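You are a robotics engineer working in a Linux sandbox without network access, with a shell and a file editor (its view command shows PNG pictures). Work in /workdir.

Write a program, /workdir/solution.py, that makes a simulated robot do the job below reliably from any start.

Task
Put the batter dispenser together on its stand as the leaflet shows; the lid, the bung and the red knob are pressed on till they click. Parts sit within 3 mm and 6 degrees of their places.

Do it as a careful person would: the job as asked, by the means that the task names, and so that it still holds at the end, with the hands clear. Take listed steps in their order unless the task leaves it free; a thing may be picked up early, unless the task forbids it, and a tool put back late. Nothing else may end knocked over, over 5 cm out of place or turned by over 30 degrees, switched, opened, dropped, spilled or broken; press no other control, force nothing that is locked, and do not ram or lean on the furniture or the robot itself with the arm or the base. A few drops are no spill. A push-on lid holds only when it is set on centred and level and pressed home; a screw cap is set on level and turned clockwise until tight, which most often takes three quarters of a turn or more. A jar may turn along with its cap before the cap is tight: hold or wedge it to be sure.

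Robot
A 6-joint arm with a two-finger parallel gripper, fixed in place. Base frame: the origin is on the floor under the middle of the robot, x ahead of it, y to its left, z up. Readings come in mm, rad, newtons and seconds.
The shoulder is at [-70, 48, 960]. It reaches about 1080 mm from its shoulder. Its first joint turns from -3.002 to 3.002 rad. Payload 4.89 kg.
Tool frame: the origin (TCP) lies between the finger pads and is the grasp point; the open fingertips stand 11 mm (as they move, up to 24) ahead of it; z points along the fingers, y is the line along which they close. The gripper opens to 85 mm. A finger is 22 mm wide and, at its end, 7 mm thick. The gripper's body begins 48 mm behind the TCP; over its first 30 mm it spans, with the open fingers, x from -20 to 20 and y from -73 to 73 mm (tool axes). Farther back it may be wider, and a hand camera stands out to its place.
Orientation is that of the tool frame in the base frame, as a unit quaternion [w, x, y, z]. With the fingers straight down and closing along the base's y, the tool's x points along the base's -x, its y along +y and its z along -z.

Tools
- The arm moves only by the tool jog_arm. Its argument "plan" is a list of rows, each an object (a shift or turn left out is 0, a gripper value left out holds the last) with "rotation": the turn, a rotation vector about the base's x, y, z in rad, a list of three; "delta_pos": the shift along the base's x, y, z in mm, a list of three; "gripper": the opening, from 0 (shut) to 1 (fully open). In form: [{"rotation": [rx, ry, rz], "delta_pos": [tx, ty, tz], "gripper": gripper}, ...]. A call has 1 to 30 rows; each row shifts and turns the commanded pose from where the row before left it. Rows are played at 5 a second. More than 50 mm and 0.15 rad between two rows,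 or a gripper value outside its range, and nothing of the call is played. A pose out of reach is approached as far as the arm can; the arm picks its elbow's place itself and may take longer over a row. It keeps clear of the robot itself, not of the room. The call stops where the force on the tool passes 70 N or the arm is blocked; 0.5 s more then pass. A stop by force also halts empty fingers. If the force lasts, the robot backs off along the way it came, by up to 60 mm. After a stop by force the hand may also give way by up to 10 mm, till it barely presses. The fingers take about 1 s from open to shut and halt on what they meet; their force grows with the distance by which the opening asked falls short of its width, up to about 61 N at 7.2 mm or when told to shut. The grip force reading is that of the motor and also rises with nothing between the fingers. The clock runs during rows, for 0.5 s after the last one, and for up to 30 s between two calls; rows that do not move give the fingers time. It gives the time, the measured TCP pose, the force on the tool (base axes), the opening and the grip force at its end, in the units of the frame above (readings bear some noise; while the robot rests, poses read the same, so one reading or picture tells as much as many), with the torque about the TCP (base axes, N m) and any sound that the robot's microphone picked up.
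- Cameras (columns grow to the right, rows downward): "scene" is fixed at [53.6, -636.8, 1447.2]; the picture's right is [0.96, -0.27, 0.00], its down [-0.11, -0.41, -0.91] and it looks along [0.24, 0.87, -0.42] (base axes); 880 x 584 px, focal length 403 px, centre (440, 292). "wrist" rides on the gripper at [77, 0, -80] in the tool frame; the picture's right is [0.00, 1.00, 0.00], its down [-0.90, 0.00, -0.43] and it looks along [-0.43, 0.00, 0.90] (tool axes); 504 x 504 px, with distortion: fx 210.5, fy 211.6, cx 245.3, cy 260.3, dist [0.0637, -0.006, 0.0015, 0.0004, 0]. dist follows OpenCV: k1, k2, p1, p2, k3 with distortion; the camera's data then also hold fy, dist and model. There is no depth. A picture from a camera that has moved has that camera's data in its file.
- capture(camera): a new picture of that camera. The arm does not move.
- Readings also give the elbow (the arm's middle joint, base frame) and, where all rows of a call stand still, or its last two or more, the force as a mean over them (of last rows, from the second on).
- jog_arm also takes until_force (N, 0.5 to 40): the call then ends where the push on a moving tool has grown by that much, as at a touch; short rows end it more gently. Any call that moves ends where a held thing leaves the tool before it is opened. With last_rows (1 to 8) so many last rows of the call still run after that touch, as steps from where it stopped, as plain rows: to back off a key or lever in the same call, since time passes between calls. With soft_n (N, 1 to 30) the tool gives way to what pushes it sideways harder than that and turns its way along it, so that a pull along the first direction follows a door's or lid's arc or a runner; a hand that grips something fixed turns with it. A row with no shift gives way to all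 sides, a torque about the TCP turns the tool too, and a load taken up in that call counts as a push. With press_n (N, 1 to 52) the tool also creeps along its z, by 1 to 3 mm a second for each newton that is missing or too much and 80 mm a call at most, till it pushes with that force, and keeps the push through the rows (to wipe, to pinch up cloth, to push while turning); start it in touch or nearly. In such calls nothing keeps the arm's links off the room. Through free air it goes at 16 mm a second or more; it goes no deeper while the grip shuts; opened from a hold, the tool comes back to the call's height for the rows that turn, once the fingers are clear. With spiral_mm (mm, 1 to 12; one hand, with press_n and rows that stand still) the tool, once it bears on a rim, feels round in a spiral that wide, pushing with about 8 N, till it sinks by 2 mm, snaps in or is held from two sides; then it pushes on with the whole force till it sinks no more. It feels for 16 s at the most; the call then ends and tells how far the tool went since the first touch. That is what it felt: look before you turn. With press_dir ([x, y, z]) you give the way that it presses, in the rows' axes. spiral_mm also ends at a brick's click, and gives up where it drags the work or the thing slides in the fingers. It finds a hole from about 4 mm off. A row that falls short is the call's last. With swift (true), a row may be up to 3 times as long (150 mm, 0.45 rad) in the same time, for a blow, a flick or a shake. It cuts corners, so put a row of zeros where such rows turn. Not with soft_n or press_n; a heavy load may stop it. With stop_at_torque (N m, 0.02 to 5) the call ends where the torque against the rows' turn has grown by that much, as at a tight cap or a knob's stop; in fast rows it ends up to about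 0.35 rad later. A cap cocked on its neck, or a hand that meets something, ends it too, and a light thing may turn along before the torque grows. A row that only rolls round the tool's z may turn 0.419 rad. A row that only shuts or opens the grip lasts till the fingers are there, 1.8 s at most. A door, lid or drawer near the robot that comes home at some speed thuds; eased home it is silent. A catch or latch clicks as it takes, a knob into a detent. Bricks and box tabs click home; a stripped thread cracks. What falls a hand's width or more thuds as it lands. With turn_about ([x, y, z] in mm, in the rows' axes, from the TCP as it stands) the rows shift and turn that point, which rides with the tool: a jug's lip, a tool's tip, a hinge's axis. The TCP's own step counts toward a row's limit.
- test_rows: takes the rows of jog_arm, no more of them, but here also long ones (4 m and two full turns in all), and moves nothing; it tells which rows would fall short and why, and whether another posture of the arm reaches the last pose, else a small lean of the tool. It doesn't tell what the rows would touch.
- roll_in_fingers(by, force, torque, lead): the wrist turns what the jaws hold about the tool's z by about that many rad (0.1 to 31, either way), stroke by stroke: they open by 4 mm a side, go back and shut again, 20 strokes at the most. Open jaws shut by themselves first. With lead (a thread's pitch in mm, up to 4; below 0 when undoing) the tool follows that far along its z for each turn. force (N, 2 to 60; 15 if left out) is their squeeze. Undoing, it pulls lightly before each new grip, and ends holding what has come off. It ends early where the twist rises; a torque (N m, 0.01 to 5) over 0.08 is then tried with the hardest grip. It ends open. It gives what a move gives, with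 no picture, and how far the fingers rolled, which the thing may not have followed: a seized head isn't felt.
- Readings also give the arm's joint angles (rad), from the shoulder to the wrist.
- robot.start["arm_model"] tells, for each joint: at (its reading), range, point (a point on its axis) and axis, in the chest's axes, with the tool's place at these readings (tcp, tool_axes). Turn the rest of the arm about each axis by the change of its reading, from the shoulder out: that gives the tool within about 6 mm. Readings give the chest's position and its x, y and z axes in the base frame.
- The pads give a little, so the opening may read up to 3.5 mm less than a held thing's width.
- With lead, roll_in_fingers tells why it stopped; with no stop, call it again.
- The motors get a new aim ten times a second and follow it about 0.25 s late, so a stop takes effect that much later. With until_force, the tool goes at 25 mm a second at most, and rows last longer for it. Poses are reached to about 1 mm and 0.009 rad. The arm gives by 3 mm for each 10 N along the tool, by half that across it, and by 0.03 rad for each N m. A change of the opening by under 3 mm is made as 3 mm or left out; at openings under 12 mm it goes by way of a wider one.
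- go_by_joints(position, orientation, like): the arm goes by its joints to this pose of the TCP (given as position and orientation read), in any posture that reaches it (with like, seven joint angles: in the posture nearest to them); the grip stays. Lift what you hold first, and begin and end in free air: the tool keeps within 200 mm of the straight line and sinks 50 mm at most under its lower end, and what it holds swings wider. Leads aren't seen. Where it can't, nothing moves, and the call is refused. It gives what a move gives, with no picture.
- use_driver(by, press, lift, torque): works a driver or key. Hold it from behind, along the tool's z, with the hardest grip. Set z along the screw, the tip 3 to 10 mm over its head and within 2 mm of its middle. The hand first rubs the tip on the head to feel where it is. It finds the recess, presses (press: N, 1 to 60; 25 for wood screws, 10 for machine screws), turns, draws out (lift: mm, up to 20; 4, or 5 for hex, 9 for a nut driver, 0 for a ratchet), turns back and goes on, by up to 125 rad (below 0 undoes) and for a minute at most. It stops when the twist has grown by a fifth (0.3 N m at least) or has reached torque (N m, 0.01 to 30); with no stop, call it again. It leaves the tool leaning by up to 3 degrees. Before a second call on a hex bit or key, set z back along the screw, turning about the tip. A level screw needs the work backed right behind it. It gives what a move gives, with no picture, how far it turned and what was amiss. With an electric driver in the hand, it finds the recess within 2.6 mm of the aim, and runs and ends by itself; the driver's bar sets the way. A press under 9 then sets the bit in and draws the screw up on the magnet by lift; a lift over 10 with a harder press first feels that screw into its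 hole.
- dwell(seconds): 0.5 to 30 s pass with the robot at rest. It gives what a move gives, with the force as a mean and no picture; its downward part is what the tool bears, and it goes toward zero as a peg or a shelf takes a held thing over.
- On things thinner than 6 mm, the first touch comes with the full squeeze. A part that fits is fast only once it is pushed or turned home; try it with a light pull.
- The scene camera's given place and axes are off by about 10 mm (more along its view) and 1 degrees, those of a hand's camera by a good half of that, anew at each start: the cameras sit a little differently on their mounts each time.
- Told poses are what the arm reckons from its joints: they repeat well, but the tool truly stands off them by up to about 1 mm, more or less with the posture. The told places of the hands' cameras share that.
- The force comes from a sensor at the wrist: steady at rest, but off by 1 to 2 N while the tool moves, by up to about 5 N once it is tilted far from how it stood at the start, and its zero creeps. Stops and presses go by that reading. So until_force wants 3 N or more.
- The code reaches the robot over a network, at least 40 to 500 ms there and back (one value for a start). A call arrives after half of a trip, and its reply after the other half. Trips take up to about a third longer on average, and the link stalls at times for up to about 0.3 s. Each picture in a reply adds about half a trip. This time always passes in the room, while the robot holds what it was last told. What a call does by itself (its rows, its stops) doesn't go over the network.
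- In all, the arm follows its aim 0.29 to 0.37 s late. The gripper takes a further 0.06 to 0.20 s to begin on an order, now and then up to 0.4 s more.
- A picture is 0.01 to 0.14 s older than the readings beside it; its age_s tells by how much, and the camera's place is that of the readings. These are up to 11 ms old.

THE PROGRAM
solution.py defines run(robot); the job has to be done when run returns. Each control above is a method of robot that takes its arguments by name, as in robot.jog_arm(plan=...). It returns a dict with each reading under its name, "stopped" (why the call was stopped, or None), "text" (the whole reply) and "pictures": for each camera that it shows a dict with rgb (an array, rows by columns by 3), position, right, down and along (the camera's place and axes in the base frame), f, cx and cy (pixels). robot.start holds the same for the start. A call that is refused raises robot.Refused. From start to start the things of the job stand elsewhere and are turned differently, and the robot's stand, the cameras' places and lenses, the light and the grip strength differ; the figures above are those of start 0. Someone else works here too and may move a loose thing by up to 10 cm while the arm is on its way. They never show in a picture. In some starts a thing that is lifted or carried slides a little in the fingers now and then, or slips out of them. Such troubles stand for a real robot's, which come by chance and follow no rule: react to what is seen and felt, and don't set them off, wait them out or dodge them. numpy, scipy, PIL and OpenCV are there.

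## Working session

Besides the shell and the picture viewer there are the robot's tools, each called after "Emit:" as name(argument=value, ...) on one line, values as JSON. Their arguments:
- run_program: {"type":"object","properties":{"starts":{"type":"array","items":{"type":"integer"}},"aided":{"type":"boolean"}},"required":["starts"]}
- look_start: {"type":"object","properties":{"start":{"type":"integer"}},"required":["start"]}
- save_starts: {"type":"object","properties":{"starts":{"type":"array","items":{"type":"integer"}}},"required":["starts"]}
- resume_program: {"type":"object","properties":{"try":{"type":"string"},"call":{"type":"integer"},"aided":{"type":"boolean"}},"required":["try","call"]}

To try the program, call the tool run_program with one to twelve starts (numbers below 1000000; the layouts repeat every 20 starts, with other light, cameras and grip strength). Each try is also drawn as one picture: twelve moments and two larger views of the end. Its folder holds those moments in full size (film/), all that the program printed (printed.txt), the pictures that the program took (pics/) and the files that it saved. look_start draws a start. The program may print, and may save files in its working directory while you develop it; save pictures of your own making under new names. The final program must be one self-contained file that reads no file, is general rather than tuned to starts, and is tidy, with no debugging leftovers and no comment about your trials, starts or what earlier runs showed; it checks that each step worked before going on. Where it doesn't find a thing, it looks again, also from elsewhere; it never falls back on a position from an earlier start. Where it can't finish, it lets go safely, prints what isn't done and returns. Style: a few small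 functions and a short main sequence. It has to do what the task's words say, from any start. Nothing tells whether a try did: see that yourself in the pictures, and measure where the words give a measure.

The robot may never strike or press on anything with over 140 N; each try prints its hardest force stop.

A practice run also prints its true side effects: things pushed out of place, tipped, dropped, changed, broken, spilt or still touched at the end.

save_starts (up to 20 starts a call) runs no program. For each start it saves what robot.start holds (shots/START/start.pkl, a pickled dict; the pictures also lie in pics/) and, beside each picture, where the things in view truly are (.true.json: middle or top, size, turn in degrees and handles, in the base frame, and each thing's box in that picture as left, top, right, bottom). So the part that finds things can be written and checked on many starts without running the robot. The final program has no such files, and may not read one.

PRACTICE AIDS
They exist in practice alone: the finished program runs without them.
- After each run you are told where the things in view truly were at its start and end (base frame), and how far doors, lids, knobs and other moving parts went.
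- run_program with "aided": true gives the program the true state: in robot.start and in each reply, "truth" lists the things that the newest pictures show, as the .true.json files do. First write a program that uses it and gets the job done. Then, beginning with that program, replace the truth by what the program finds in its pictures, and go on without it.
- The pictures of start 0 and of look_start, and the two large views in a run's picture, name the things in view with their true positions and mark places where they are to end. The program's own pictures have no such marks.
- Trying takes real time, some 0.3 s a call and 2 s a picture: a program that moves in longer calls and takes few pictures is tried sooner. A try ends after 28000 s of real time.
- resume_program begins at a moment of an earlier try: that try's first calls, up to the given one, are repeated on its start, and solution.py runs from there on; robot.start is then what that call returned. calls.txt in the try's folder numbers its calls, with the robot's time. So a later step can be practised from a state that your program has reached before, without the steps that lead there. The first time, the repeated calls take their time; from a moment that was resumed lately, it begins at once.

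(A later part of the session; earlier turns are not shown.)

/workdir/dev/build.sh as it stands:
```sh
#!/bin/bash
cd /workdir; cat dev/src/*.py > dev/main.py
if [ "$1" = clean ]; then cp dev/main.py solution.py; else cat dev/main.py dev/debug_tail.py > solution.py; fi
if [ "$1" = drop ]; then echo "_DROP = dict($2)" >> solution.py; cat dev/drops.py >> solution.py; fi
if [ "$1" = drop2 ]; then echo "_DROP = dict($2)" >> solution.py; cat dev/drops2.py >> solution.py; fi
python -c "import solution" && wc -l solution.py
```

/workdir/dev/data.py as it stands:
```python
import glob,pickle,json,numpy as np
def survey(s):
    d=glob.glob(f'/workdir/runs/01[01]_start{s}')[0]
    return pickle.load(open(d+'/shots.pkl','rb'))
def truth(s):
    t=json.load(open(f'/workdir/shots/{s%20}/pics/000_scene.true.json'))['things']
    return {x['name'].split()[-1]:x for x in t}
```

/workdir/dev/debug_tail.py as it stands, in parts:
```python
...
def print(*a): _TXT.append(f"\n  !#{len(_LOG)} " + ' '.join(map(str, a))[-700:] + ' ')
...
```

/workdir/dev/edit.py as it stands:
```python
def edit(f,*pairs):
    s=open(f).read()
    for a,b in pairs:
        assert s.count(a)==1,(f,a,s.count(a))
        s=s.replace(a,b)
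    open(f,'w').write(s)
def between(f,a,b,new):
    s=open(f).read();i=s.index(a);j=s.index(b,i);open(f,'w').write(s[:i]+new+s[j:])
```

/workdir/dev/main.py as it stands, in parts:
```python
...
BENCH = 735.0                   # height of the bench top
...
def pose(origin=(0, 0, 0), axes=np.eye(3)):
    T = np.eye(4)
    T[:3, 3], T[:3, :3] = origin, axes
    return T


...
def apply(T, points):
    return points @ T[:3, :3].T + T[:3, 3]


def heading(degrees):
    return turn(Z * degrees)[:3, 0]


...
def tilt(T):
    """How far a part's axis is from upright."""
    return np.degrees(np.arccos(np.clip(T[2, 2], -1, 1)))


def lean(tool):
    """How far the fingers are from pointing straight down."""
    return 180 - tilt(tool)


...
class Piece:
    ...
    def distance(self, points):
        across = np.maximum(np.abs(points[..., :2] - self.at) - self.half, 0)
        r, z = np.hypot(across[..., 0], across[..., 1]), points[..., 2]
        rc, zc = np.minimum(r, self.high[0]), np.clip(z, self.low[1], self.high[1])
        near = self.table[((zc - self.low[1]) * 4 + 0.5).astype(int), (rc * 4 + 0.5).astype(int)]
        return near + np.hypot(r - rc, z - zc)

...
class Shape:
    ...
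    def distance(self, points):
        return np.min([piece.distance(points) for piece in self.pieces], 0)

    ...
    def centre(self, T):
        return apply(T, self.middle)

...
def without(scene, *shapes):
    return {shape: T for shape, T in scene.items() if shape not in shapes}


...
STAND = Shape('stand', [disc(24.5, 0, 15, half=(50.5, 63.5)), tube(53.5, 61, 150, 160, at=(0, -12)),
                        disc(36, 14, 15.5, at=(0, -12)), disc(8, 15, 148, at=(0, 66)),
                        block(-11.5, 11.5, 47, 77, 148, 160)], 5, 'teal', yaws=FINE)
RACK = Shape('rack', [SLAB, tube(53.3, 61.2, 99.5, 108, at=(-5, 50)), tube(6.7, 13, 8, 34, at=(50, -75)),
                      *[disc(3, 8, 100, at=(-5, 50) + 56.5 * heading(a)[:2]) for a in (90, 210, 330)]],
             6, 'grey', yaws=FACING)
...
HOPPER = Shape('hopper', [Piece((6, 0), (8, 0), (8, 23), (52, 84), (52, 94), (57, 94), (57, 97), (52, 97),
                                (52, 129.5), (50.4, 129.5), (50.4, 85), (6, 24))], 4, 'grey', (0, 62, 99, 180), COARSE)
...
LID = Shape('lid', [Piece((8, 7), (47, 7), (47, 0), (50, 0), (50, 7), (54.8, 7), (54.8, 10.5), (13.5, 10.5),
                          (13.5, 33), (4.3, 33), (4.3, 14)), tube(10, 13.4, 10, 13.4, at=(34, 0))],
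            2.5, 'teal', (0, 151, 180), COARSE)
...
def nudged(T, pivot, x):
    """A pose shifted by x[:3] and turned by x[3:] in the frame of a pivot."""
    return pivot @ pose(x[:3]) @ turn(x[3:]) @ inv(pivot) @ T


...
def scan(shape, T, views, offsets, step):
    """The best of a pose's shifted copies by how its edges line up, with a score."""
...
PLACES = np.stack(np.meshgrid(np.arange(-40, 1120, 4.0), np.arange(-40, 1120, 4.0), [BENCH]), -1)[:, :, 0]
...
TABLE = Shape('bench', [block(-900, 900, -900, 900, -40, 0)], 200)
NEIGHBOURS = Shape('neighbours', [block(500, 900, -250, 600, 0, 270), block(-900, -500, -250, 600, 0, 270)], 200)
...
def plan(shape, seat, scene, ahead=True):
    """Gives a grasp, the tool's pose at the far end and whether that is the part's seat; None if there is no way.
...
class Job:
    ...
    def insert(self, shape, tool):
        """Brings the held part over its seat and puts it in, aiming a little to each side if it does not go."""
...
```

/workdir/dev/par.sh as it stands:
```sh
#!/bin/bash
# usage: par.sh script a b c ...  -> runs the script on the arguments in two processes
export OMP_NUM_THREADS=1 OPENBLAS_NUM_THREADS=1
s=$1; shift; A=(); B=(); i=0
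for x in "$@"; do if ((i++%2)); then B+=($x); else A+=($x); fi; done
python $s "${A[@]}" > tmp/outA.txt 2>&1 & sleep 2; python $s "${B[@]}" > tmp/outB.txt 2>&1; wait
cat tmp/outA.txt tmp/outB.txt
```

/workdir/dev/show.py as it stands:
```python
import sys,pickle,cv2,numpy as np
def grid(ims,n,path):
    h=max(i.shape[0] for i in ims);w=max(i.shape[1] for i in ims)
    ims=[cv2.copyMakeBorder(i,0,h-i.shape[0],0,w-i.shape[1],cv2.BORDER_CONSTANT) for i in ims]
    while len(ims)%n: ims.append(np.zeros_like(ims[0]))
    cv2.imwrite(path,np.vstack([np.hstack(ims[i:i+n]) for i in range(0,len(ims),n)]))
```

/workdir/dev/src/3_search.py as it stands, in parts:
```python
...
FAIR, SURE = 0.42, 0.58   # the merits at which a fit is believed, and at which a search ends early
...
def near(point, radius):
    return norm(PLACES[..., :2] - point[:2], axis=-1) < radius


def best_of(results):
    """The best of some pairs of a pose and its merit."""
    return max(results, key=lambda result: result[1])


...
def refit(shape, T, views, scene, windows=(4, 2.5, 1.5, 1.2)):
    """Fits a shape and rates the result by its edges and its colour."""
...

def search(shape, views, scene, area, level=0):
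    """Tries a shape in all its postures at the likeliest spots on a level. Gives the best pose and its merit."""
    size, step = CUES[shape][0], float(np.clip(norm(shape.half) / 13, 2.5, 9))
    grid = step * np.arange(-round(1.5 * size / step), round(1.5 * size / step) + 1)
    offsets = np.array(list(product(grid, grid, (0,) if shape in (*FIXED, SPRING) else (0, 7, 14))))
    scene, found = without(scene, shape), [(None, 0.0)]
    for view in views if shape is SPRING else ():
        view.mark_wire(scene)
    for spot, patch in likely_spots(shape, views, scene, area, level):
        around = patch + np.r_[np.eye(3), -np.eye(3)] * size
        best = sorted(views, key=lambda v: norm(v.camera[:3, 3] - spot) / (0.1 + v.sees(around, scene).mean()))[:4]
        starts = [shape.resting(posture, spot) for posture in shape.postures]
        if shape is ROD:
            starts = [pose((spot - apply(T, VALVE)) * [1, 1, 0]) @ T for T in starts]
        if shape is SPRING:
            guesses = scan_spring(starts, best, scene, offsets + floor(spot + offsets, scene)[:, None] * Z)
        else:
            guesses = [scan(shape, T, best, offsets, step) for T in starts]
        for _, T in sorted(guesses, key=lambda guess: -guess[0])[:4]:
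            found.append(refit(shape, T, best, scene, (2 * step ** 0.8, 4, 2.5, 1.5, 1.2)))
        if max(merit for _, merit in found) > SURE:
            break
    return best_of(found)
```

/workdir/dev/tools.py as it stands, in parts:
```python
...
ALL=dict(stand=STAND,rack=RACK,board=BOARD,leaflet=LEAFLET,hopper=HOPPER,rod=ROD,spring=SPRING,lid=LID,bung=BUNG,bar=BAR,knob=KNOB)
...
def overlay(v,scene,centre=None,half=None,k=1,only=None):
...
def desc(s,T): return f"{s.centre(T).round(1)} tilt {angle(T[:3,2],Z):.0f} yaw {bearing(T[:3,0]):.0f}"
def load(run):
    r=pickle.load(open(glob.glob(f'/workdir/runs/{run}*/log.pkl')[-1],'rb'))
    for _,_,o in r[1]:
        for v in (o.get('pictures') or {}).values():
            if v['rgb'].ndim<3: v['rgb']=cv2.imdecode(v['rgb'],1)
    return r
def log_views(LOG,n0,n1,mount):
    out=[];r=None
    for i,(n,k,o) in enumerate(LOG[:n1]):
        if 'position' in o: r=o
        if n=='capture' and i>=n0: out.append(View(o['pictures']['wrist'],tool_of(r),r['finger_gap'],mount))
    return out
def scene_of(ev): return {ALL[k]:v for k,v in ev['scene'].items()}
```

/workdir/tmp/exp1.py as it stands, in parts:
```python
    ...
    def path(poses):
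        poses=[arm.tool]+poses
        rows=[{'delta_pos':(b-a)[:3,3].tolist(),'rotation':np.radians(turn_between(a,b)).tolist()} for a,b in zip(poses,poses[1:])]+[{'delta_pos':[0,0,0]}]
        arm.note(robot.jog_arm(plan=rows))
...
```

View /workdir/runs/037_start275/film.png

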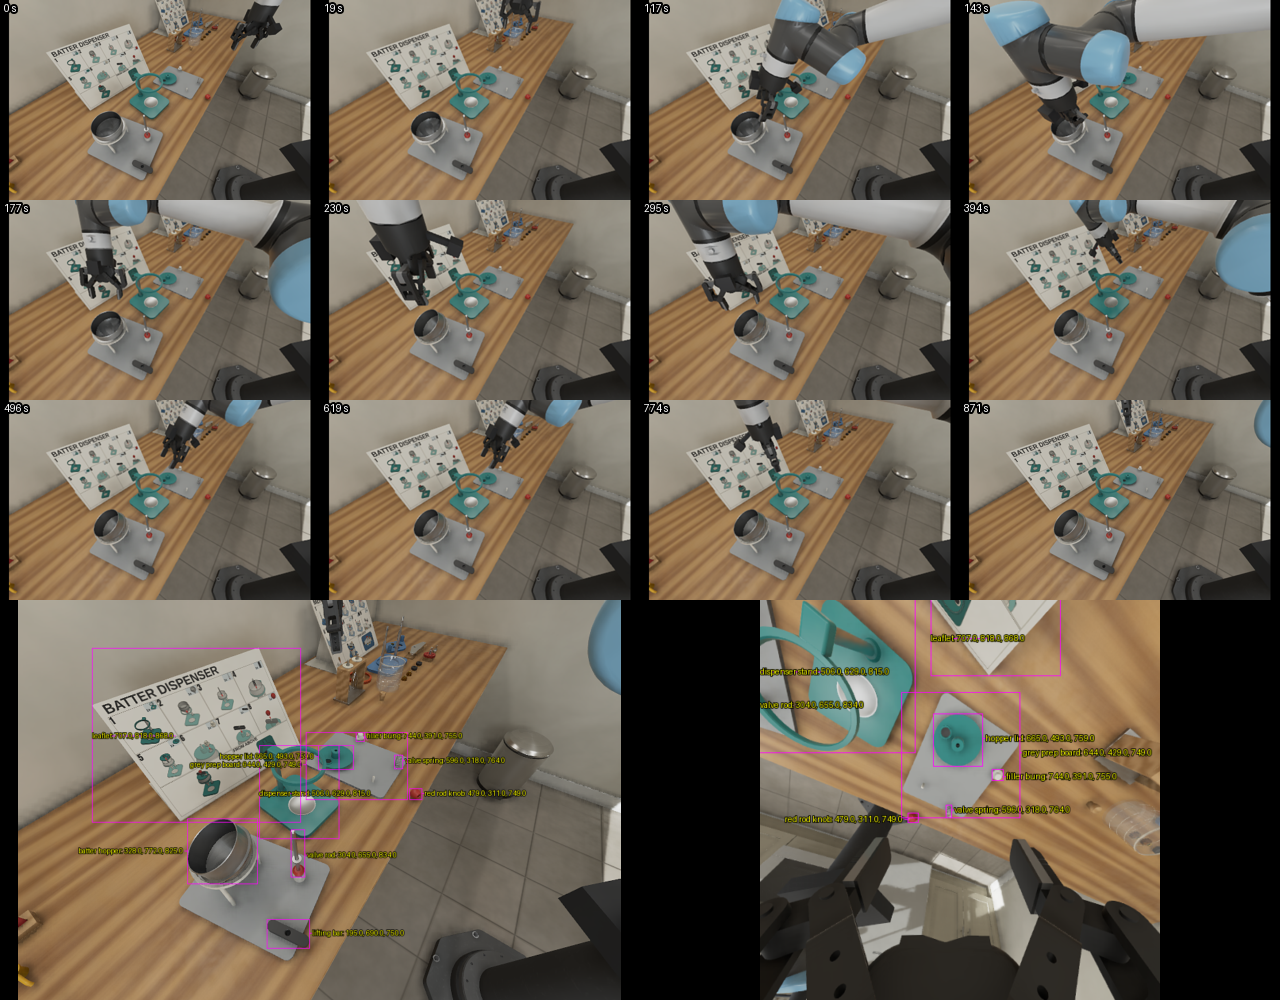

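```bash
cd /workdir; cat > tmp/y.py <<'E'
import sys; sys.path.insert(0,'/workdir/dev')
from tools import *
start,LOG,EV=load('037_start275')
print([x for x in LOG[79][2]['truth'] if 'hopper' in x['name'] and 'lid' not in x['name']])
print([(e['name'],e['n0'],e['n1']) for e in EV if e['n0']>60])
e=[e for e in EV if e['name']=='review'][-1]; sc=scene_of(e); print(desc(HOPPER,sc[HOPPER]),desc(RACK,sc[RACK]))
print([(x['name'],x['centre']) for x in LOG[79][2]['truth'] if 'board' in x['name']])
print([i+1 for i,(n,k,o) in enumerate(LOG) if n=='capture' and 78<i<130])
vs=log_views(LOG,e['n1'],e['n1']+10,e['mount'])[:4]
cv2.imwrite('tmp/o.png',grid([overlay(v,sc,HOPPER.centre(sc[HOPPER]),130,2,(HOPPER,RACK)) for v in vs],2))
E
python tmp/y.py; ls runs/*/log.pkl | sed 's/runs.//; s/.log.pkl//; s/_start/:/' | tr '\n' ' '; grep -l "not found" runs/*/dbg.txt | tr '\n' ' '
```

```text
[{'name': 'batter hopper', 'centre': [328.0, 772.0, 825.0], 'size': [114.0, 114.0, 130.0], 'yaw': -30.0, 'tilt': 22, 'foot_top_z': [735.0, 915.0]}]
[('check_hold', 67, 67), ('spot', 80, 80), ('spot', 80, 80), ('spot', 80, 80), ('spot', 80, 80), ('review', 67, 80), ('spot', 109, 109), ('spot', 148, 148), ('spot', 176, 176), ('spot', 214, 214), ('locate', 80, 232)]
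[328.8 785.8 810.6] tilt 1 yaw -0 [304.7 744.9 789.4] tilt 0 yaw -34
[('grey prep board', [644.0, 429.0, 749.0])]
[80, 82, 85, 87, 89, 91, 93, 95, 97, 99, 101, 103, 105, 107, 109, 111, 113, 115, 117, 119, 121, 123, 125, 127, 130]
012:43 014:43 022:88 026:134 028:163 028:165 028:171 028:178 029:200 029:201 029:202 029:203 029:204 029:205 029:206 029:207 029:208 029:209 029:210 029:211 030:212 030:214 030:215 030:217 031:218 031:219 031:220 031:221 031:222 031:223 032:224 032:226 032:228 034:244 034:245 034:246 034:247 034:249 034:250 034:253 034:255 034:257 034:260 034:261 034:262 036:265 037:275 037:276 037:277 runs/013_start43/dbg.txt runs/018_start42/dbg.txt runs/018_start45/dbg.txt runs/020_start48/dbg.txt runs/020_start50/dbg.txt runs/022_start87/dbg.txt runs/024_start103/dbg.txt runs/024_start106/dbg.txt runs/024_start112/dbg.txt runs/024_start115/dbg.txt runs/025_start103/dbg.txt runs/025_start109/dbg.txt runs/025_start111/dbg.txt runs/026_start126/dbg.txt runs/026_start134/dbg.txt runs/027_start147/dbg.txt runs/028_start169/dbg.txt runs/028_start171/dbg.txt runs/028_start172/dbg.txt runs/028_start173/dbg.txt runs/028_start176/dbg.txt runs/028_start178/dbg.txt runs/030_start212/dbg.txt runs/032_start224/dbg.txt runs/032_start226/dbg.txt runs/037_start275/dbg.txt Traceback (most recent call last):
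  File "/workdir/tmp/y.py", line 10, in <module>
    cv2.imwrite('tmp/o.png',grid([overlay(v,sc,HOPPER.centre(sc[HOPPER]),130,2,(HOPPER,RACK)) for v in vs],2))
                            ~~~~^^^^^^^^^^^^^^^^^^^^^^^^^^^^^^^^^^^^^^^^^^^^^^^^^^^^^^^^^^^^^^^^^^^^^^^^^^^^^
TypeError: grid() missing 1 required positional argument: 'path'
```

View /workdir/tmp/o.png

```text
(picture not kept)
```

```bash
cd /workdir && python - <<'E'
import sys; sys.path.insert(0,'dev')
from edit import *
edit('dev/src/3_search.py',
('''def search(shape, views, scene, area, level=0):''','''def search_askew(shape, T, views, scene):
    """A large part may rest askew on something: tries it tipped each way from a pose, and at other heights."""
    offsets = 6.0 * np.array(list(product(range(-4, 5), repeat=3)))
    starts = [nudged(T, pose(shape.centre(T)), np.r_[0, 0, 0, heading(side) * degrees])
              for side in range(0, 360, 20) for degrees in (12, 24, 36, 48)]
    guesses = sorted((scan(shape, start, views, offsets, 6) for start in starts), key=lambda guess: -guess[0])
    return best_of(refit(shape, start, views, scene, (8, 4, 2.5, 1.5, 1.2)) for _, start in guesses[:5])


def search(shape, views, scene, area, level=0):'''))
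E
cat > tmp/y.py <<'E'
import sys; sys.path.insert(0,'/workdir/dev')
from tools import *
start,LOG,EV=load('037_start275')
e=[e for e in EV if e['name']=='review'][-1]; sc=scene_of(e)
vs=log_views(LOG,80,89,e['mount']); print(len(vs))
t=time.time(); T,m=search(HOPPER,vs,sc,near(HOPPER.centre(sc[HOPPER]),130)); print(desc(HOPPER,T),m,time.time()-t)
t=time.time(); T,m=search_askew(HOPPER,T,vs,sc); print(desc(HOPPER,T),m,time.time()-t)
T2,m=search_askew(HOPPER,sc[HOPPER],vs,sc); print(desc(HOPPER,T2),m)
sc[HOPPER]=T
b={ {'bench':TABLE,'neighbours':NEIGHBOURS}[k]:v for k,v in e['bounds'].items()}
x,y,_=apply(sc[STAND],np.array((0,-12,160))); seat=pose([x,y,sc[STAND][2,3]+66],sc[STAND][:3,:3])
t=time.time(); mv=plan(HOPPER,seat,{**sc,**b}); print(mv and (lean(mv[0].tool),lean(mv[1]),mv[2],mv[0].opening),time.time()-t)
print('pen',distance(apply(T,HOPPER.skin),{RACK:sc[RACK]},5).min(), 'ring', norm(apply(T,Z*90)-apply(sc[RACK],np.array([-5,50,100]))))
grid([overlay(v,sc,HOPPER.centre(sc[HOPPER]),130,1.5,(HOPPER,RACK)) for v in vs],2,'tmp/o2.png')
E
python tmp/y.py
```

```text
4
[324.5 791.  803.6] tilt 1 yaw -0 0.2512366278209615 24.220075368881226
[328.3 771.8 823.8] tilt 22 yaw 11 0.6295227710183171 2.853505849838257
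[328.3 771.9 823.8] tilt 22 yaw 10 0.6343270446973678
(np.float64(8.000000000000057), np.float64(14.41102833057289), True, 17) 0.697455883026123
pen -1.0 ring 14.103016186528766
```

View /workdir/tmp/o2.png

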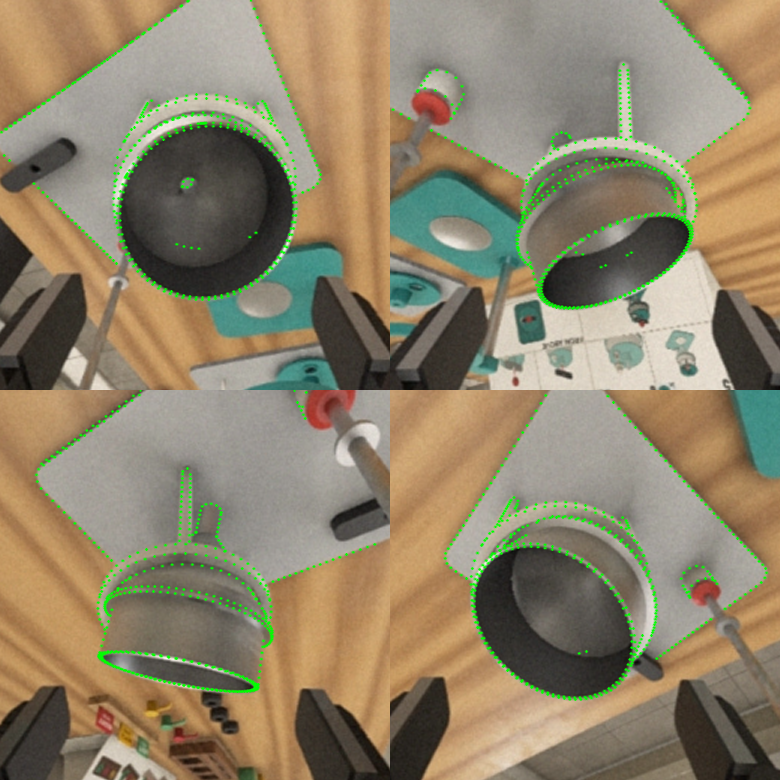

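```bash
cd /workdir && python - <<'E'
import sys; sys.path.insert(0,'dev')
from edit import *
edit('dev/src/3_search.py',
('''        for _, T in sorted(guesses, key=lambda guess: -guess[0])[:4]:
            found.append(refit(shape, T, best, scene, (2 * step ** 0.8, 4, 2.5, 1.5, 1.2)))
        if max(merit for _, merit in found) > SURE:
            break
''','''        T, merit = refit_best(shape, guesses, best, scene, step)
        if shape in (HOPPER, LID) and best_of(found)[1] - 0.05 < merit < SURE:
            found.append(search_askew(shape, T, best, scene, step))
        found.append((T, merit))
        if best_of(found)[1] > SURE:
            break
'''))
between('dev/src/3_search.py','def search_askew','def search(','''def refit_best(shape, guesses, views, scene, step):
    """The best fit from the highest scoring of some scanned poses."""
    likeliest = sorted(guesses, key=lambda guess: -guess[0])[:4]
    return best_of(refit(shape, T, views, scene, (2 * step ** 0.8, 4, 2.5, 1.5, 1.2)) for _, T in likeliest)


def search_askew(shape, T, views, scene, step):
    """A large part may rest askew on something: tries it tipped each way from a pose, and at other heights."""
    offsets = step * np.array(list(product(range(-4, 5), repeat=3)))
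    starts = [nudged(T, pose(shape.centre(T)), np.r_[0, 0, 0, heading(side) * degrees])
              for side in COARSE for degrees in (12, 24, 36, 48)]
    return refit_best(shape, [scan(shape, start, views, offsets, step) for start in starts], views, scene, step)


''')
E
cat > tmp/y.py <<'E'
import sys; sys.path.insert(0,'/workdir/dev')
from tools import *
start,LOG,EV=load('037_start275')
e=[e for e in EV if e['name']=='review'][-1]; sc=scene_of(e)
area=np.unpackbits(e['area'])[:PLACES[...,0].size].reshape(PLACES.shape[:2])>0
for a,b,ar in ((80,89,area&near(HOPPER.centre(sc[HOPPER]),130)),(67,80,area),(89,101,area)):
    vs=log_views(LOG,a,b,e['mount'])
    t=time.time(); T,m=search(HOPPER,vs,sc,ar); print(len(vs),desc(HOPPER,T),round(m,2),round(time.time()-t))
for sp in [x for x in EV if x['name']=='spot' and x['n0']>100]:
    s=scene_of(sp); vs=log_views(LOG,sp['n1'],sp['n1']+12,e['mount'])[:4]
    ar=area&near(HOPPER.centre(s[HOPPER]),130)&~near(np.array([328,772]),90)
    t=time.time(); T,m=search(HOPPER,vs,s,ar); print('false spot',desc(HOPPER,s[HOPPER]),'->',desc(HOPPER,T),round(m,2),round(time.time()-t))
E
cat > tmp/y2.py <<'E'
import sys; sys.path.insert(0,'/workdir/dev')
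from tools import *
for run in sys.argv[1:]:
    start,LOG,EV=load(run); out=[]
    for e in EV:
        if e['name']=='spot' and e['shape'] in('hopper','lid') and e['n1']<30:
            sh=ALL[e['shape']]; sc=scene_of(e); vs=log_views(LOG,0,e['n1'],e['mount'])[:6]
            area=np.unpackbits(e['area'])[:PLACES[...,0].size].reshape(PLACES.shape[:2])>0
            t=time.time(); T,m=search(sh,vs,sc,area)
            out.append(f"{sh.name} m{m:.2f} d{norm(sh.centre(T)-sh.centre(sc[sh])):.1f} t{tilt(T):.0f}/{tilt(sc[sh]):.0f} {time.time()-t:.0f}s")
    print(run,' | '.join(out),flush=True)
E
python tmp/y.py > tmp/a.txt 2>&1 & python tmp/y2.py $(ls -d runs/029_* runs/034_* | xargs -n1 basename); wait; cat tmp/a.txt
```

```text
029_start200 hopper m0.63 d0.0 t1/1 3s | hopper m0.64 d0.1 t1/1 3s | lid m0.64 d17.5 t1/172 27s
029_start201 hopper m0.64 d0.0 t0/0 2s | hopper m0.69 d0.0 t0/0 3s | lid m0.72 d0.0 t1/1 3s
029_start202 hopper m0.66 d0.1 t0/0 2s | hopper m0.71 d0.1 t1/1 3s | lid m0.70 d0.0 t1/1 25s
029_start203 hopper m0.60 d0.2 t1/1 2s | hopper m0.63 d0.1 t1/1 3s | lid m0.62 d0.1 t1/1 10s
029_start204 hopper m0.66 d0.1 t0/0 2s | hopper m0.69 d0.0 t1/1 3s | lid m0.66 d0.0 t0/0 10s
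029_start205 hopper m0.68 d0.0 t1/1 2s | hopper m0.70 d0.0 t1/1 3s | lid m0.54 d311.8 t42/3 24s
029_start206 hopper m0.63 d0.1 t0/0 3s | hopper m0.65 d0.0 t0/0 3s | lid m0.64 d0.1 t1/1 19s
029_start207 hopper m0.68 d0.1 t1/1 3s | hopper m0.72 d0.1 t1/1 3s | lid m0.66 d0.1 t1/1 17s
029_start208 hopper m0.63 d0.0 t0/0 2s | hopper m0.66 d0.0 t1/1 2s | lid m0.65 d0.0 t0/0 8s
029_start209 hopper m0.67 d0.0 t1/1 2s | hopper m0.70 d0.1 t1/1 2s | lid m0.75 d0.1 t1/1 15s
029_start210 hopper m0.72 d0.1 t1/1 2s | hopper m0.74 d0.0 t1/1 2s | lid m0.69 d0.1 t8/8 3s
029_start211 hopper m0.64 d0.0 t1/1 2s | hopper m0.65 d0.0 t1/1 3s | lid m0.45 d355.5 t174/170 15s
034_start244 hopper m0.61 d0.0 t0/0 2s | hopper m0.65 d0.1 t1/1 2s | lid m0.64 d0.0 t0/0 10s
034_start245 hopper m0.56 d0.1 t1/1 48s | hopper m0.59 d0.0 t0/0 3s | lid m0.56 d6.9 t9/4 25s
034_start246 hopper m0.61 d0.1 t1/1 2s | hopper m0.65 d0.0 t1/1 3s | lid m0.65 d0.0 t0/0 15s
034_start247 hopper m0.61 d0.0 t0/0 2s | hopper m0.65 d0.0 t1/1 3s | lid m0.64 d0.1 t1/1 12s
034_start249 hopper m0.62 d0.0 t0/0 3s | hopper m0.66 d0.1 t1/1 3s | lid m0.71 d0.1 t1/1 12s
034_start250 hopper m0.66 d0.1 t1/1 2s | hopper m0.68 d0.0 t1/1 2s | lid m0.63 d0.2 t8/8 17s
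034_start253 hopper m0.59 d0.1 t0/1 3s | hopper m0.64 d0.1 t1/1 3s | lid m0.66 d0.0 t1/1 23s
034_start255 hopper m0.59 d0.1 t1/1 2s | hopper m0.63 d0.4 t1/1 3s | lid m0.69 d0.0 t1/1 21s
034_start257 hopper m0.66 d0.1 t1/1 2s | hopper m0.68 d0.1 t1/1 2s | lid m0.71 d0.1 t1/1 8s
Still running in the background as job /tmp/bash_jobs.1000/817bc0e86d33 (pid 5530).
```

```bash
cd /workdir && tail -n 10 /tmp/bash_jobs.1000/817bc0e86d33/stdout; cat > tmp/y2.py <<'E'
import sys; sys.path.insert(0,'/workdir/dev')
from tools import *
for run in sys.argv[1:]:
    start,LOG,EV=load(run); out=[]
    e=[e for e in EV if e['name']=='spot' and e['shape']=='lid'][0]
    sh=LID; sc=scene_of(e); vs=log_views(LOG,0,e['n1'],e['mount'])[:6]
    tr=[x for _,_,o in LOG[:20] for x in o.get('truth',[]) if x['name']=='hopper lid'][0]
    area=np.unpackbits(e['area'])[:PLACES[...,0].size].reshape(PLACES.shape[:2])>0
    rb=main.refit_best
    def spy(*a):
        r=rb(*a); out.append(f"   {desc(LID,r[0])} m{r[1]:.2f} pen {distance(apply(r[0],LID.skin),without(sc,LID),10).min():.1f} low {apply(r[0],LID.skin)[:,2].min():.0f}"); return r
    main.refit_best=spy; T,m=search(sh,vs,sc,area); main.refit_best=rb
    print(run,'truth',tr['centre'],tr['tilt'],'old',desc(LID,sc[LID]),'stand',sc[STAND][:2,3].round()); print('\n'.join(out),flush=True)
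E
dev/par.sh tmp/y2.py 029_start205 029_start211 034_start245 029_start202
```

```text
034_start260 hopper m0.62 d0.0 t1/1 2s | hopper m0.62 d0.0 t1/1 2s | lid m0.59 d0.2 t1/1 24s
034_start261 hopper m0.66 d0.1 t1/1 2s | hopper m0.68 d0.1 t1/1 2s | lid m0.69 d0.0 t1/1 2s
034_start262 hopper m0.59 d0.0 t2/2 1s | hopper m0.62 d0.1 t1/1 2s | lid m0.66 d0.0 t1/1 20s
4 [328.3 771.8 823.8] tilt 22 yaw 10 0.64 6
6 [328.1 770.8 825.2] tilt 24 yaw -2 0.61 6
6 [329.1 771.4 824.2] tilt 22 yaw -1 0.55 42
false spot [669.6 497.7 777.9] tilt 172 yaw -180 -> [732.8 657.  782.4] tilt 122 yaw -172 0.25 25
false spot [326.4 787.3 811.2] tilt 3 yaw -0 -> [390.5 695.7 817.7] tilt 22 yaw 3 0.17 49
false spot [496.9 621.5 823.5] tilt 1 yaw -1 -> [319.1 670.6 779.9] tilt 133 yaw -168 0.23 19
false spot [669.4 496.9 780.1] tilt 173 yaw -179 -> [767.8 633.9 765.9] tilt 110 yaw -59 0.21 21
029_start205 truth [831.0, 257.0, 758.0] 8 old [825.9 259.6 754.8] tilt 3 yaw -17 stand [568. 490.]
   [592.6 540.9 763.5] tilt 145 yaw 124 m0.20 pen -7.5 low 737
   [590.9 535.4 741.4] tilt 146 yaw 137 m0.18 pen -7.5 low 715
   [517.8 489.2 749.6] tilt 169 yaw 101 m0.20 pen -7.5 low 731
   [507.5 471.7 719.6] tilt 147 yaw 109 m0.22 pen -7.5 low 694
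   [616.4 497.5 748.2] tilt 7 yaw 81 m0.22 pen -7.5 low 726
   [623.4 493.9 718. ] tilt 42 yaw 69 m0.54 pen -7.0 low 672
   [538.9 440.5 751.9] tilt 153 yaw -5 m0.20 pen -7.5 low 731
   [826.2 259.4 754.8] tilt 3 yaw -43 m0.49 pen -4.0 low 736
034_start245 truth [831.0, 257.0, 758.0] 8 old [825.8 258.1 751.7] tilt 4 yaw -21 stand [567. 489.]
   [517.4 489.6 749.9] tilt 165 yaw -21 m0.18 pen -7.5 low 731
   [512.5 466.5 720.8] tilt 148 yaw -16 m0.19 pen -7.5 low 697
   [539.3 440.7 751. ] tilt 155 yaw -7 m0.18 pen -7.5 low 730
   [565.4 463.7 764.4] tilt 143 yaw -14 m0.21 pen -7.5 low 736
   [825.2 258.3 752.3] tilt 3 yaw -24 m0.47 pen -4.0 low 733
   [829.5 256.4 757.3] tilt 9 yaw -32 m0.56 pen 0.2 low 733
   [613.8 497.9 747. ] tilt 5 yaw 80 m0.20 pen -7.5 low 726
   [591.3 539.8 764.5] tilt 145 yaw 115 m0.18 pen -7.5 low 738
029_start211 truth [720.0, 234.0, 759.0] 0 old [717.6 235.9 744.2] tilt 170 yaw 134 stand [513. 486.]
   [467.5 488.5 752.5] tilt 146 yaw -153 m0.17 pen -7.5 low 727
   [467.9 488.6 729.9] tilt 174 yaw -149 m0.45 pen -7.5 low 712
   [522.7 445.1 741.8] tilt 8 yaw 102 m0.31 pen -7.5 low 719
   [512.2 535.3 743.5] tilt 16 yaw -20 m0.15 pen -7.5 low 714
   [717.7 236.1 744.1] tilt 171 yaw 132 m0.38 pen -3.5 low 726
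   [561.6 491.5 745. ] tilt 142 yaw 36 m0.14 pen -7.5 low 716
029_start202 truth [647.0, 380.0, 759.0] 0 old [647.3 379.5 761.1] tilt 1 yaw 117 stand [446. 551.]
   [520.7 534.3 756.3] tilt 11 yaw -86 m0.20 pen -7.5 low 730
   [526.6 536.9 747.4] tilt 16 yaw -97 m0.21 pen -7.5 low 718
   [437.2 505.5 745. ] tilt 162 yaw 81 m0.17 pen -7.5 low 725
   [433.2 505.8 740.4] tilt 169 yaw 61 m0.16 pen -7.5 low 722
   [462.9 600.6 744.7] tilt 144 yaw 70 m0.20 pen -7.5 low 718
   [464.5 602.9 737.1] tilt 144 yaw 89 m0.17 pen -7.5 low 710
   [397.3 536.9 757.9] tilt 156 yaw 115 m0.15 pen -7.5 low 737
   [647.3 379.5 761.1] tilt 1 yaw 117 m0.70 pen 0.8 low 744
```

```bash
cd /workdir && python - <<'E'
import sys; sys.path.insert(0,'dev')
from edit import *
edit('dev/src/3_search.py',
('''    return refit_best(shape, [scan(shape, start, views, offsets, step) for start in starts], views, scene, step)
''','''    T, merit = refit_best(shape, [scan(shape, start, views, offsets, step) for start in starts], views, scene, step)
    skin = apply(T, shape.skin)
    sunk = skin[:, 2].min() < BENCH - 6 or distance(skin, {STAND: scene[STAND]}, 1).min() < -5
    return T, 0.0 if sunk else merit
'''))
E
cat > tmp/y2.py <<'E'
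import sys; sys.path.insert(0,'/workdir/dev')
from tools import *
for run in sys.argv[1:]:
    start,LOG,EV=load(run)
    e=[e for e in EV if e['name']=='spot' and e['shape']=='lid'][0]
    sc=scene_of(e); vs=log_views(LOG,0,e['n1'],e['mount'])[:6]
    tr=[x for _,_,o in LOG[:20] for x in o.get('truth',[]) if x['name']=='hopper lid'][0]
    area=np.unpackbits(e['area'])[:PLACES[...,0].size].reshape(PLACES.shape[:2])>0
    t=time.time(); T,m=search(LID,vs,sc,area)
    print(run[-3:],f"m{m:.2f} err {norm(LID.centre(T)-tr['centre']):.1f} (old {norm(LID.centre(sc[LID])-tr['centre']):.1f}) {time.time()-t:.0f}s",end=' | ',flush=True)
E
dev/par.sh tmp/y2.py $(ls -d runs/029_* runs/034_* | xargs -n1 basename); cat dev/drops.py
```

```text
200 m0.64 err 1.4 (old 16.5) 28s | 202 m0.70 err 2.2 (old 2.1) 25s | 204 m0.66 err 1.7 (old 1.7) 10s | 206 m0.64 err 1.4 (old 1.5) 15s | 208 m0.65 err 1.6 (old 1.6) 9s | 210 m0.69 err 1.2 (old 1.2) 2s | 244 m0.64 err 2.3 (old 2.3) 11s | 246 m0.65 err 0.9 (old 0.9) 17s | 249 m0.71 err 0.9 (old 0.9) 16s | 253 m0.66 err 2.0 (old 2.0) 27s | 257 m0.71 err 1.6 (old 1.5) 8s | 261 m0.69 err 1.7 (old 1.8) 3s | 201 m0.72 err 2.2 (old 2.2) 3s | 203 m0.62 err 2.5 (old 2.4) 9s | 205 m0.59 err 0.7 (old 6.6) 29s | 207 m0.66 err 1.1 (old 1.1) 13s | 209 m0.75 err 1.2 (old 1.1) 22s | 211 m0.38 err 15.2 (old 15.1) 24s | 245 m0.56 err 1.8 (old 8.2) 27s | 247 m0.64 err 1.4 (old 1.5) 18s | 250 m0.63 err 1.2 (old 1.0) 16s | 255 m0.69 err 1.8 (old 1.8) 22s | 260 m0.59 err 0.9 (old 1.0) 35s | 262 m0.66 err 1.8 (old 1.8) 22s | 
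# ---- practice: let parts fall on purpose (_DROP: expected number of drops per part)
_init = Job.__init__
def _i(self, robot):
    _init(self, robot); rng = np.random.default_rng(int(robot.start['pictures']['wrist']['rgb'].sum()))
    left = {s: int(_DROP.get(s.name, 0) + rng.random()) for s in ORDER}; follow = self.arm.follow; arm = self.arm; st = dict(d=None)
    def f(poses, **o):
        if not self.part: st['d'] = None
        elif left[self.part] > 0 and not (len(poses) == 17 and self.part is HOPPER and norm((poses[-1] - arm.tool)[:3, 3]) < 20):
            if st['d'] is None: st['d'] = rng.uniform(*_DROP.get('at', (100, 520)))
            steps = np.cumsum([norm((b - a)[:3, 3]) for a, b in zip([arm.tool, *poses], poses)])
            if steps[-1] > st['d'] and (k := int(np.argmax(steps > st['d'])) + 1) < 26:
                left[self.part] -= 1; ps = poses[:k + 2]; st['d'] = None
                rows = [{'delta_pos': (b - a)[:3, 3].tolist(), 'rotation': np.radians(turn_between(a, b)).tolist()} for a, b in zip([arm.tool, *ps], ps)]
                rows[max(0, len(rows) - 3)]['gripper'] = min(1, (arm.gap + 20) / 85)
                robot.jog_arm(plan=rows + [{'delta_pos': [0, 0, 0]}] * 2); arm.set_gap(0); arm.stopped = 'INDUCED'
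                _say(f"<drop {(inv(self.scene[STAND]) @ arm.tool)[:3, 3].round().astype(int).tolist()}>")
                return False
            st['d'] -= steps[-1]
        return follow(poses, **o)
    arm.follow = f
Job.__init__ = _i
_assemble = Job.assemble
def _a(self, shape):
    if ORDER.index(shape) > max(ORDER.index(s) for s in ORDER if s.name in _DROP): raise Hopeless('enough')
    return _assemble(self, shape)
Job.assemble = _a
```

```bash
cd /workdir && dev/build.sh drop 'hopper=2,at=(25,130)'
```

```text
1494 solution.py
```

Emit:
run_program(starts=[278,279,280,281,282,283,284,285], aided=true)

```text
start 278: the program ran to its end; ended at 451 s after 124 calls; force stops 0; side effects: none; picture: runs/038_start278/film.png
truly, at the start (base frame, mm): dispenser stand middle [576.0, 534.0, 815.0], turned -143.0 degrees; batter hopper middle [425.0, 720.0, 814.0], turned -44.0 degrees; valve rod middle [378.0, 592.0, 834.0], turned -44.0 degrees; valve spring middle [738.0, 272.0, 764.0], turned 23.0 degrees; lifting bar middle [252.0, 680.0, 750.0], turned 160.0 degrees; hopper lid middle [732.0, 426.0, 759.0], turned 114.0 degrees; filler bung middle [631.0, 291.0, 755.0], turned -63.0 degrees; red rod knob middle [829.0, 351.0, 756.0], turned -129.0 degrees
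truly, at the end (base frame, mm): dispenser stand middle [576.0, 534.0, 815.0], turned -143.0 degrees; batter hopper middle [568.0, 544.0, 866.0], turned 71.0 degrees; valve rod middle [381.0, 593.0, 834.0], turned -43.0 degrees; valve spring middle [738.0, 272.0, 764.0], turned 23.0 degrees; lifting bar middle [254.0, 683.0, 749.0], turned 162.0 degrees; hopper lid middle [732.0, 426.0, 759.0], turned 114.0 degrees; filler bung middle [631.0, 291.0, 755.0], turned -63.0 degrees; red rod knob middle [829.0, 351.0, 756.0], turned -129.0 degrees; leaflet middle [728.0, 734.0, 868.0], turned -53.0 degrees; grey prep board middle [714.0, 361.0, 749.0], turned -45.0 degrees; grey prep board middle [396.0, 682.0, 789.0], turned -43.0 degrees
!#124 Not in place: rod, spring, lid, bung, bar, knob

start 279: the program ran to its end; ended at 373 s after 125 calls; force stops 0; side effects: none; picture: runs/038_start279/film.png
truly, at the start (base frame, mm): dispenser stand middle [638.0, 592.0, 815.0], turned -47.0 degrees; batter hopper middle [482.0, 752.0, 814.0], turned -48.0 degrees; valve rod middle [426.0, 628.0, 834.0], turned -48.0 degrees; valve spring middle [792.0, 254.0, 743.0], turned -127.0 degrees; lifting bar middle [339.0, 667.0, 750.0], turned -12.0 degrees; hopper lid middle [831.0, 357.0, 759.0], turned 117.0 degrees; filler bung middle [622.0, 346.0, 755.0], turned -11.0 degrees; red rod knob middle [687.0, 294.0, 756.0], turned -101.0 degrees; grey prep board middle [750.0, 396.0, 749.0], turned -45.0 degrees
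truly, at the end (base frame, mm): dispenser stand middle [638.0, 592.0, 815.0], turned -47.0 degrees; batter hopper middle [630.0, 585.0, 866.0], turned -116.0 degrees; valve rod middle [427.0, 627.0, 834.0], turned -46.0 degrees; valve spring middle [792.0, 254.0, 743.0], turned -127.0 degrees; lifting bar middle [338.0, 664.0, 750.0], turned -10.0 degrees; hopper lid middle [831.0, 357.0, 759.0], turned 117.0 degrees; filler bung middle [622.0, 346.0, 755.0], turned -11.0 degrees; red rod knob middle [687.0, 294.0, 756.0], turned -101.0 degrees; leaflet middle [758.0, 803.0, 868.0], turned -52.0 degrees; grey prep board middle [446.0, 715.0, 789.0], turned -46.0 degrees; grey prep board middle [750.0, 396.0, 749.0], turned -45.0 degrees
!#125 Not in place: rod, spring, lid, bung, bar, knob

start 280: the program ran to its end; ended at 1061 s after 244 calls; force stops 0; side effects: dispenser hopper on the floor; picture: runs/038_start280/film.png
truly, at the start (base frame, mm): dispenser stand middle [633.0, 533.0, 815.0], turned -40.0 degrees; batter hopper middle [269.0, 617.0, 800.0], turned 134.0 degrees; valve rod middle [414.0, 556.0, 834.0], turned -46.0 degrees; valve spring middle [626.0, 321.0, 764.0], turned 150.0 degrees; lifting bar middle [377.0, 539.0, 750.0], turned -48.0 degrees; hopper lid middle [853.0, 331.0, 759.0], turned -180.0 degrees; filler bung middle [736.0, 489.0, 747.0], turned -132.0 degrees; red rod knob middle [709.0, 404.0, 756.0], turned -162.0 degrees; grey prep board middle [759.0, 343.0, 749.0], turned -51.0 degrees
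truly, at the end (base frame, mm): dispenser stand middle [633.0, 533.0, 815.0], turned -40.0 degrees; batter hopper middle [502.0, 142.0, 38.0], turned -59.0 degrees; valve rod middle [414.0, 556.0, 834.0], turned -46.0 degrees; valve spring middle [626.0, 321.0, 764.0], turned 150.0 degrees; lifting bar middle [377.0, 539.0, 750.0], turned -48.0 degrees; hopper lid middle [853.0, 331.0, 759.0], turned -180.0 degrees; filler bung middle [736.0, 489.0, 747.0], turned -132.0 degrees; red rod knob middle [709.0, 404.0, 756.0], turned -162.0 degrees; grey prep board middle [759.0, 343.0, 749.0], turned -51.0 degrees; leaflet middle [822.0, 721.0, 868.0], turned -32.0 degrees; grey prep board middle [434.0, 644.0, 789.0], turned -46.0 degrees
!#244 Not in place: hopper, rod, spring, lid, bung, bar, knob

start 281: the program ran to its end; ended at 359 s after 122 calls; force stops 0; side effects: none; picture: runs/038_start281/film.png
truly, at the start (base frame, mm): dispenser stand middle [465.0, 618.0, 815.0], turned -38.0 degrees; batter hopper middle [262.0, 781.0, 814.0], turned -38.0 degrees; valve rod middle [230.0, 648.0, 834.0], turned -38.0 degrees; valve spring middle [534.0, 484.0, 764.0], turned 42.0 degrees; lifting bar middle [240.0, 579.0, 749.0], turned -118.0 degrees; hopper lid middle [683.0, 432.0, 759.0], turned 1.0 degrees; filler bung middle [457.0, 333.0, 747.0], turned 16.0 degrees; red rod knob middle [593.0, 339.0, 756.0], turned 74.0 degrees; grey prep board middle [586.0, 437.0, 749.0], turned -49.0 degrees
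truly, at the end (base frame, mm): dispenser stand middle [465.0, 618.0, 815.0], turned -38.0 degrees; batter hopper middle [458.0, 609.0, 866.0], turned -55.0 degrees; valve rod middle [230.0, 649.0, 834.0], turned -37.0 degrees; valve spring middle [534.0, 484.0, 764.0], turned 42.0 degrees; lifting bar middle [241.0, 579.0, 749.0], turned -119.0 degrees; hopper lid middle [683.0, 432.0, 759.0], turned 1.0 degrees; filler bung middle [457.0, 333.0, 747.0], turned 16.0 degrees; red rod knob middle [593.0, 339.0, 756.0], turned 74.0 degrees; leaflet middle [600.0, 854.0, 868.0], turned -42.0 degrees; grey prep board middle [236.0, 739.0, 789.0], turned -37.0 degrees; grey prep board middle [586.0, 437.0, 749.0], turned -49.0 degrees
!#122 Not in place: rod, spring, lid, bung, bar, knob

start 282: the program ran to its end; ended at 599 s after 157 calls; force stops 0; side effects: none; picture: runs/038_start282/film.png
truly, at the start (base frame, mm): dispenser stand middle [447.0, 551.0, 815.0], turned -45.0 degrees; batter hopper middle [245.0, 710.0, 814.0], turned -30.0 degrees; valve rod middle [230.0, 574.0, 834.0], turned -30.0 degrees; valve spring middle [534.0, 185.0, 743.0], turned 152.0 degrees; lifting bar middle [148.0, 592.0, 750.0], turned 27.0 degrees; hopper lid middle [647.0, 380.0, 759.0], turned 116.0 degrees; filler bung middle [497.0, 387.0, 755.0], turned -89.0 degrees; red rod knob middle [522.0, 500.0, 749.0], turned 133.0 degrees; grey prep board middle [224.0, 664.0, 789.0], turned -30.0 degrees
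truly, at the end (base frame, mm): dispenser stand middle [447.0, 551.0, 815.0], turned -45.0 degrees; batter hopper middle [438.0, 544.0, 866.0], turned -51.0 degrees; valve rod middle [233.0, 578.0, 834.0], turned -30.0 degrees; valve spring middle [534.0, 185.0, 743.0], turned 152.0 degrees; lifting bar middle [150.0, 595.0, 750.0], turned 28.0 degrees; hopper lid middle [647.0, 380.0, 759.0], turned 116.0 degrees; filler bung middle [497.0, 387.0, 755.0], turned -89.0 degrees; red rod knob middle [522.0, 500.0, 749.0], turned 133.0 degrees; leaflet middle [686.0, 726.0, 868.0], turned -35.0 degrees; grey prep board middle [573.0, 358.0, 749.0], turned -46.0 degrees
!#157 Not in place: rod, spring, lid, bung, bar, knob

start 283: the program ran to its end; ended at 359 s after 121 calls; force stops 0; side effects: none; picture: runs/038_start283/film.png
truly, at the start (base frame, mm): dispenser stand middle [581.0, 535.0, 815.0], turned 121.0 degrees; batter hopper middle [429.0, 711.0, 814.0], turned -42.0 degrees; valve rod middle [387.0, 581.0, 834.0], turned -42.0 degrees; valve spring middle [619.0, 266.0, 764.0], turned -5.0 degrees; lifting bar middle [379.0, 642.0, 750.0], turned -41.0 degrees; hopper lid middle [781.0, 319.0, 759.0], turned 100.0 degrees; filler bung middle [686.0, 250.0, 755.0], turned -49.0 degrees; red rod knob middle [592.0, 334.0, 756.0], turned -76.0 degrees; grey prep board middle [714.0, 347.0, 749.0], turned -49.0 degrees
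truly, at the end (base frame, mm): dispenser stand middle [581.0, 535.0, 815.0], turned 121.0 degrees; batter hopper middle [591.0, 541.0, 866.0], turned -106.0 degrees; valve rod middle [393.0, 573.0, 834.0], turned -50.0 degrees; valve spring middle [619.0, 266.0, 764.0], turned -5.0 degrees; lifting bar middle [392.0, 635.0, 750.0], turned -44.0 degrees; hopper lid middle [781.0, 319.0, 759.0], turned 100.0 degrees; filler bung middle [686.0, 250.0, 755.0], turned -49.0 degrees; red rod knob middle [592.0, 334.0, 756.0], turned -76.0 degrees; leaflet middle [775.0, 733.0, 868.0], turned -47.0 degrees; grey prep board middle [412.0, 661.0, 789.0], turned -45.0 degrees; grey prep board middle [714.0, 347.0, 749.0], turned -49.0 degrees
!#121 Not in place: rod, spring, lid, bung, bar, knob

start 284: the program ran to its end; ended at 372 s after 122 calls; force stops 0; side effects: none; picture: runs/038_start284/film.png
truly, at the start (base frame, mm): dispenser stand middle [573.0, 500.0, 815.0], turned -40.0 degrees; batter hopper middle [439.0, 659.0, 814.0], turned -44.0 degrees; valve rod middle [392.0, 530.0, 834.0], turned -44.0 degrees; valve spring middle [682.0, 436.0, 743.0], turned 45.0 degrees; lifting bar middle [516.0, 607.0, 750.0], turned -124.0 degrees; hopper lid middle [713.0, 282.0, 759.0], turned 148.0 degrees; filler bung middle [597.0, 235.0, 755.0], turned 112.0 degrees; red rod knob middle [683.0, 156.0, 756.0], turned 14.0 degrees; grey prep board middle [714.0, 290.0, 749.0], turned -45.0 degrees
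truly, at the end (base frame, mm): dispenser stand middle [573.0, 500.0, 815.0], turned -40.0 degrees; batter hopper middle [566.0, 492.0, 866.0], turned -152.0 degrees; valve rod middle [392.0, 531.0, 834.0], turned -43.0 degrees; valve spring middle [682.0, 436.0, 743.0], turned 45.0 degrees; lifting bar middle [515.0, 608.0, 750.0], turned -124.0 degrees; hopper lid middle [713.0, 282.0, 759.0], turned 148.0 degrees; filler bung middle [597.0, 235.0, 755.0], turned 112.0 degrees; red rod knob middle [683.0, 156.0, 756.0], turned 14.0 degrees; leaflet middle [773.0, 619.0, 868.0], turned -44.0 degrees; grey prep board middle [714.0, 290.0, 749.0], turned -45.0 degrees; grey prep board middle [407.0, 620.0, 789.0], turned -43.0 degrees
!#122 Not in place: rod, spring, lid, bung, bar, knob

start 285: the program ran to its end; ended at 380 s after 129 calls; force stops 0; side effects: none; picture: runs/038_start285/film.png
truly, at the start (base frame, mm): dispenser stand middle [568.0, 490.0, 815.0], turned -53.0 degrees; batter hopper middle [409.0, 639.0, 814.0], turned -42.0 degrees; valve rod middle [365.0, 509.0, 834.0], turned -42.0 degrees; valve spring middle [707.0, 364.0, 764.0], turned -167.0 degrees; lifting bar middle [294.0, 568.0, 750.0], turned 28.0 degrees; hopper lid middle [831.0, 257.0, 758.0], turned -163.0 degrees; filler bung middle [636.0, 211.0, 755.0], turned -143.0 degrees; red rod knob middle [577.0, 383.0, 750.0], turned 109.0 degrees; grey prep board middle [723.0, 299.0, 749.0], turned -38.0 degrees
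truly, at the end (base frame, mm): dispenser stand middle [568.0, 490.0, 815.0], turned -53.0 degrees; batter hopper middle [558.0, 483.0, 866.0], turned -61.0 degrees; valve rod middle [368.0, 510.0, 834.0], turned -40.0 degrees; valve spring middle [707.0, 364.0, 764.0], turned -167.0 degrees; lifting bar middle [297.0, 567.0, 750.0], turned 29.0 degrees; hopper lid middle [831.0, 257.0, 758.0], turned -163.0 degrees; filler bung middle [636.0, 211.0, 755.0], turned -143.0 degrees; red rod knob middle [577.0, 383.0, 750.0], turned 109.0 degrees; leaflet middle [758.0, 655.0, 868.0], turned -40.0 degrees; grey prep board middle [723.0, 299.0, 749.0], turned -38.0 degrees; grey prep board middle [379.0, 600.0, 789.0], turned -41.0 degrees
!#129 Not in place: rod, spring, lid, bung, bar, knob
```

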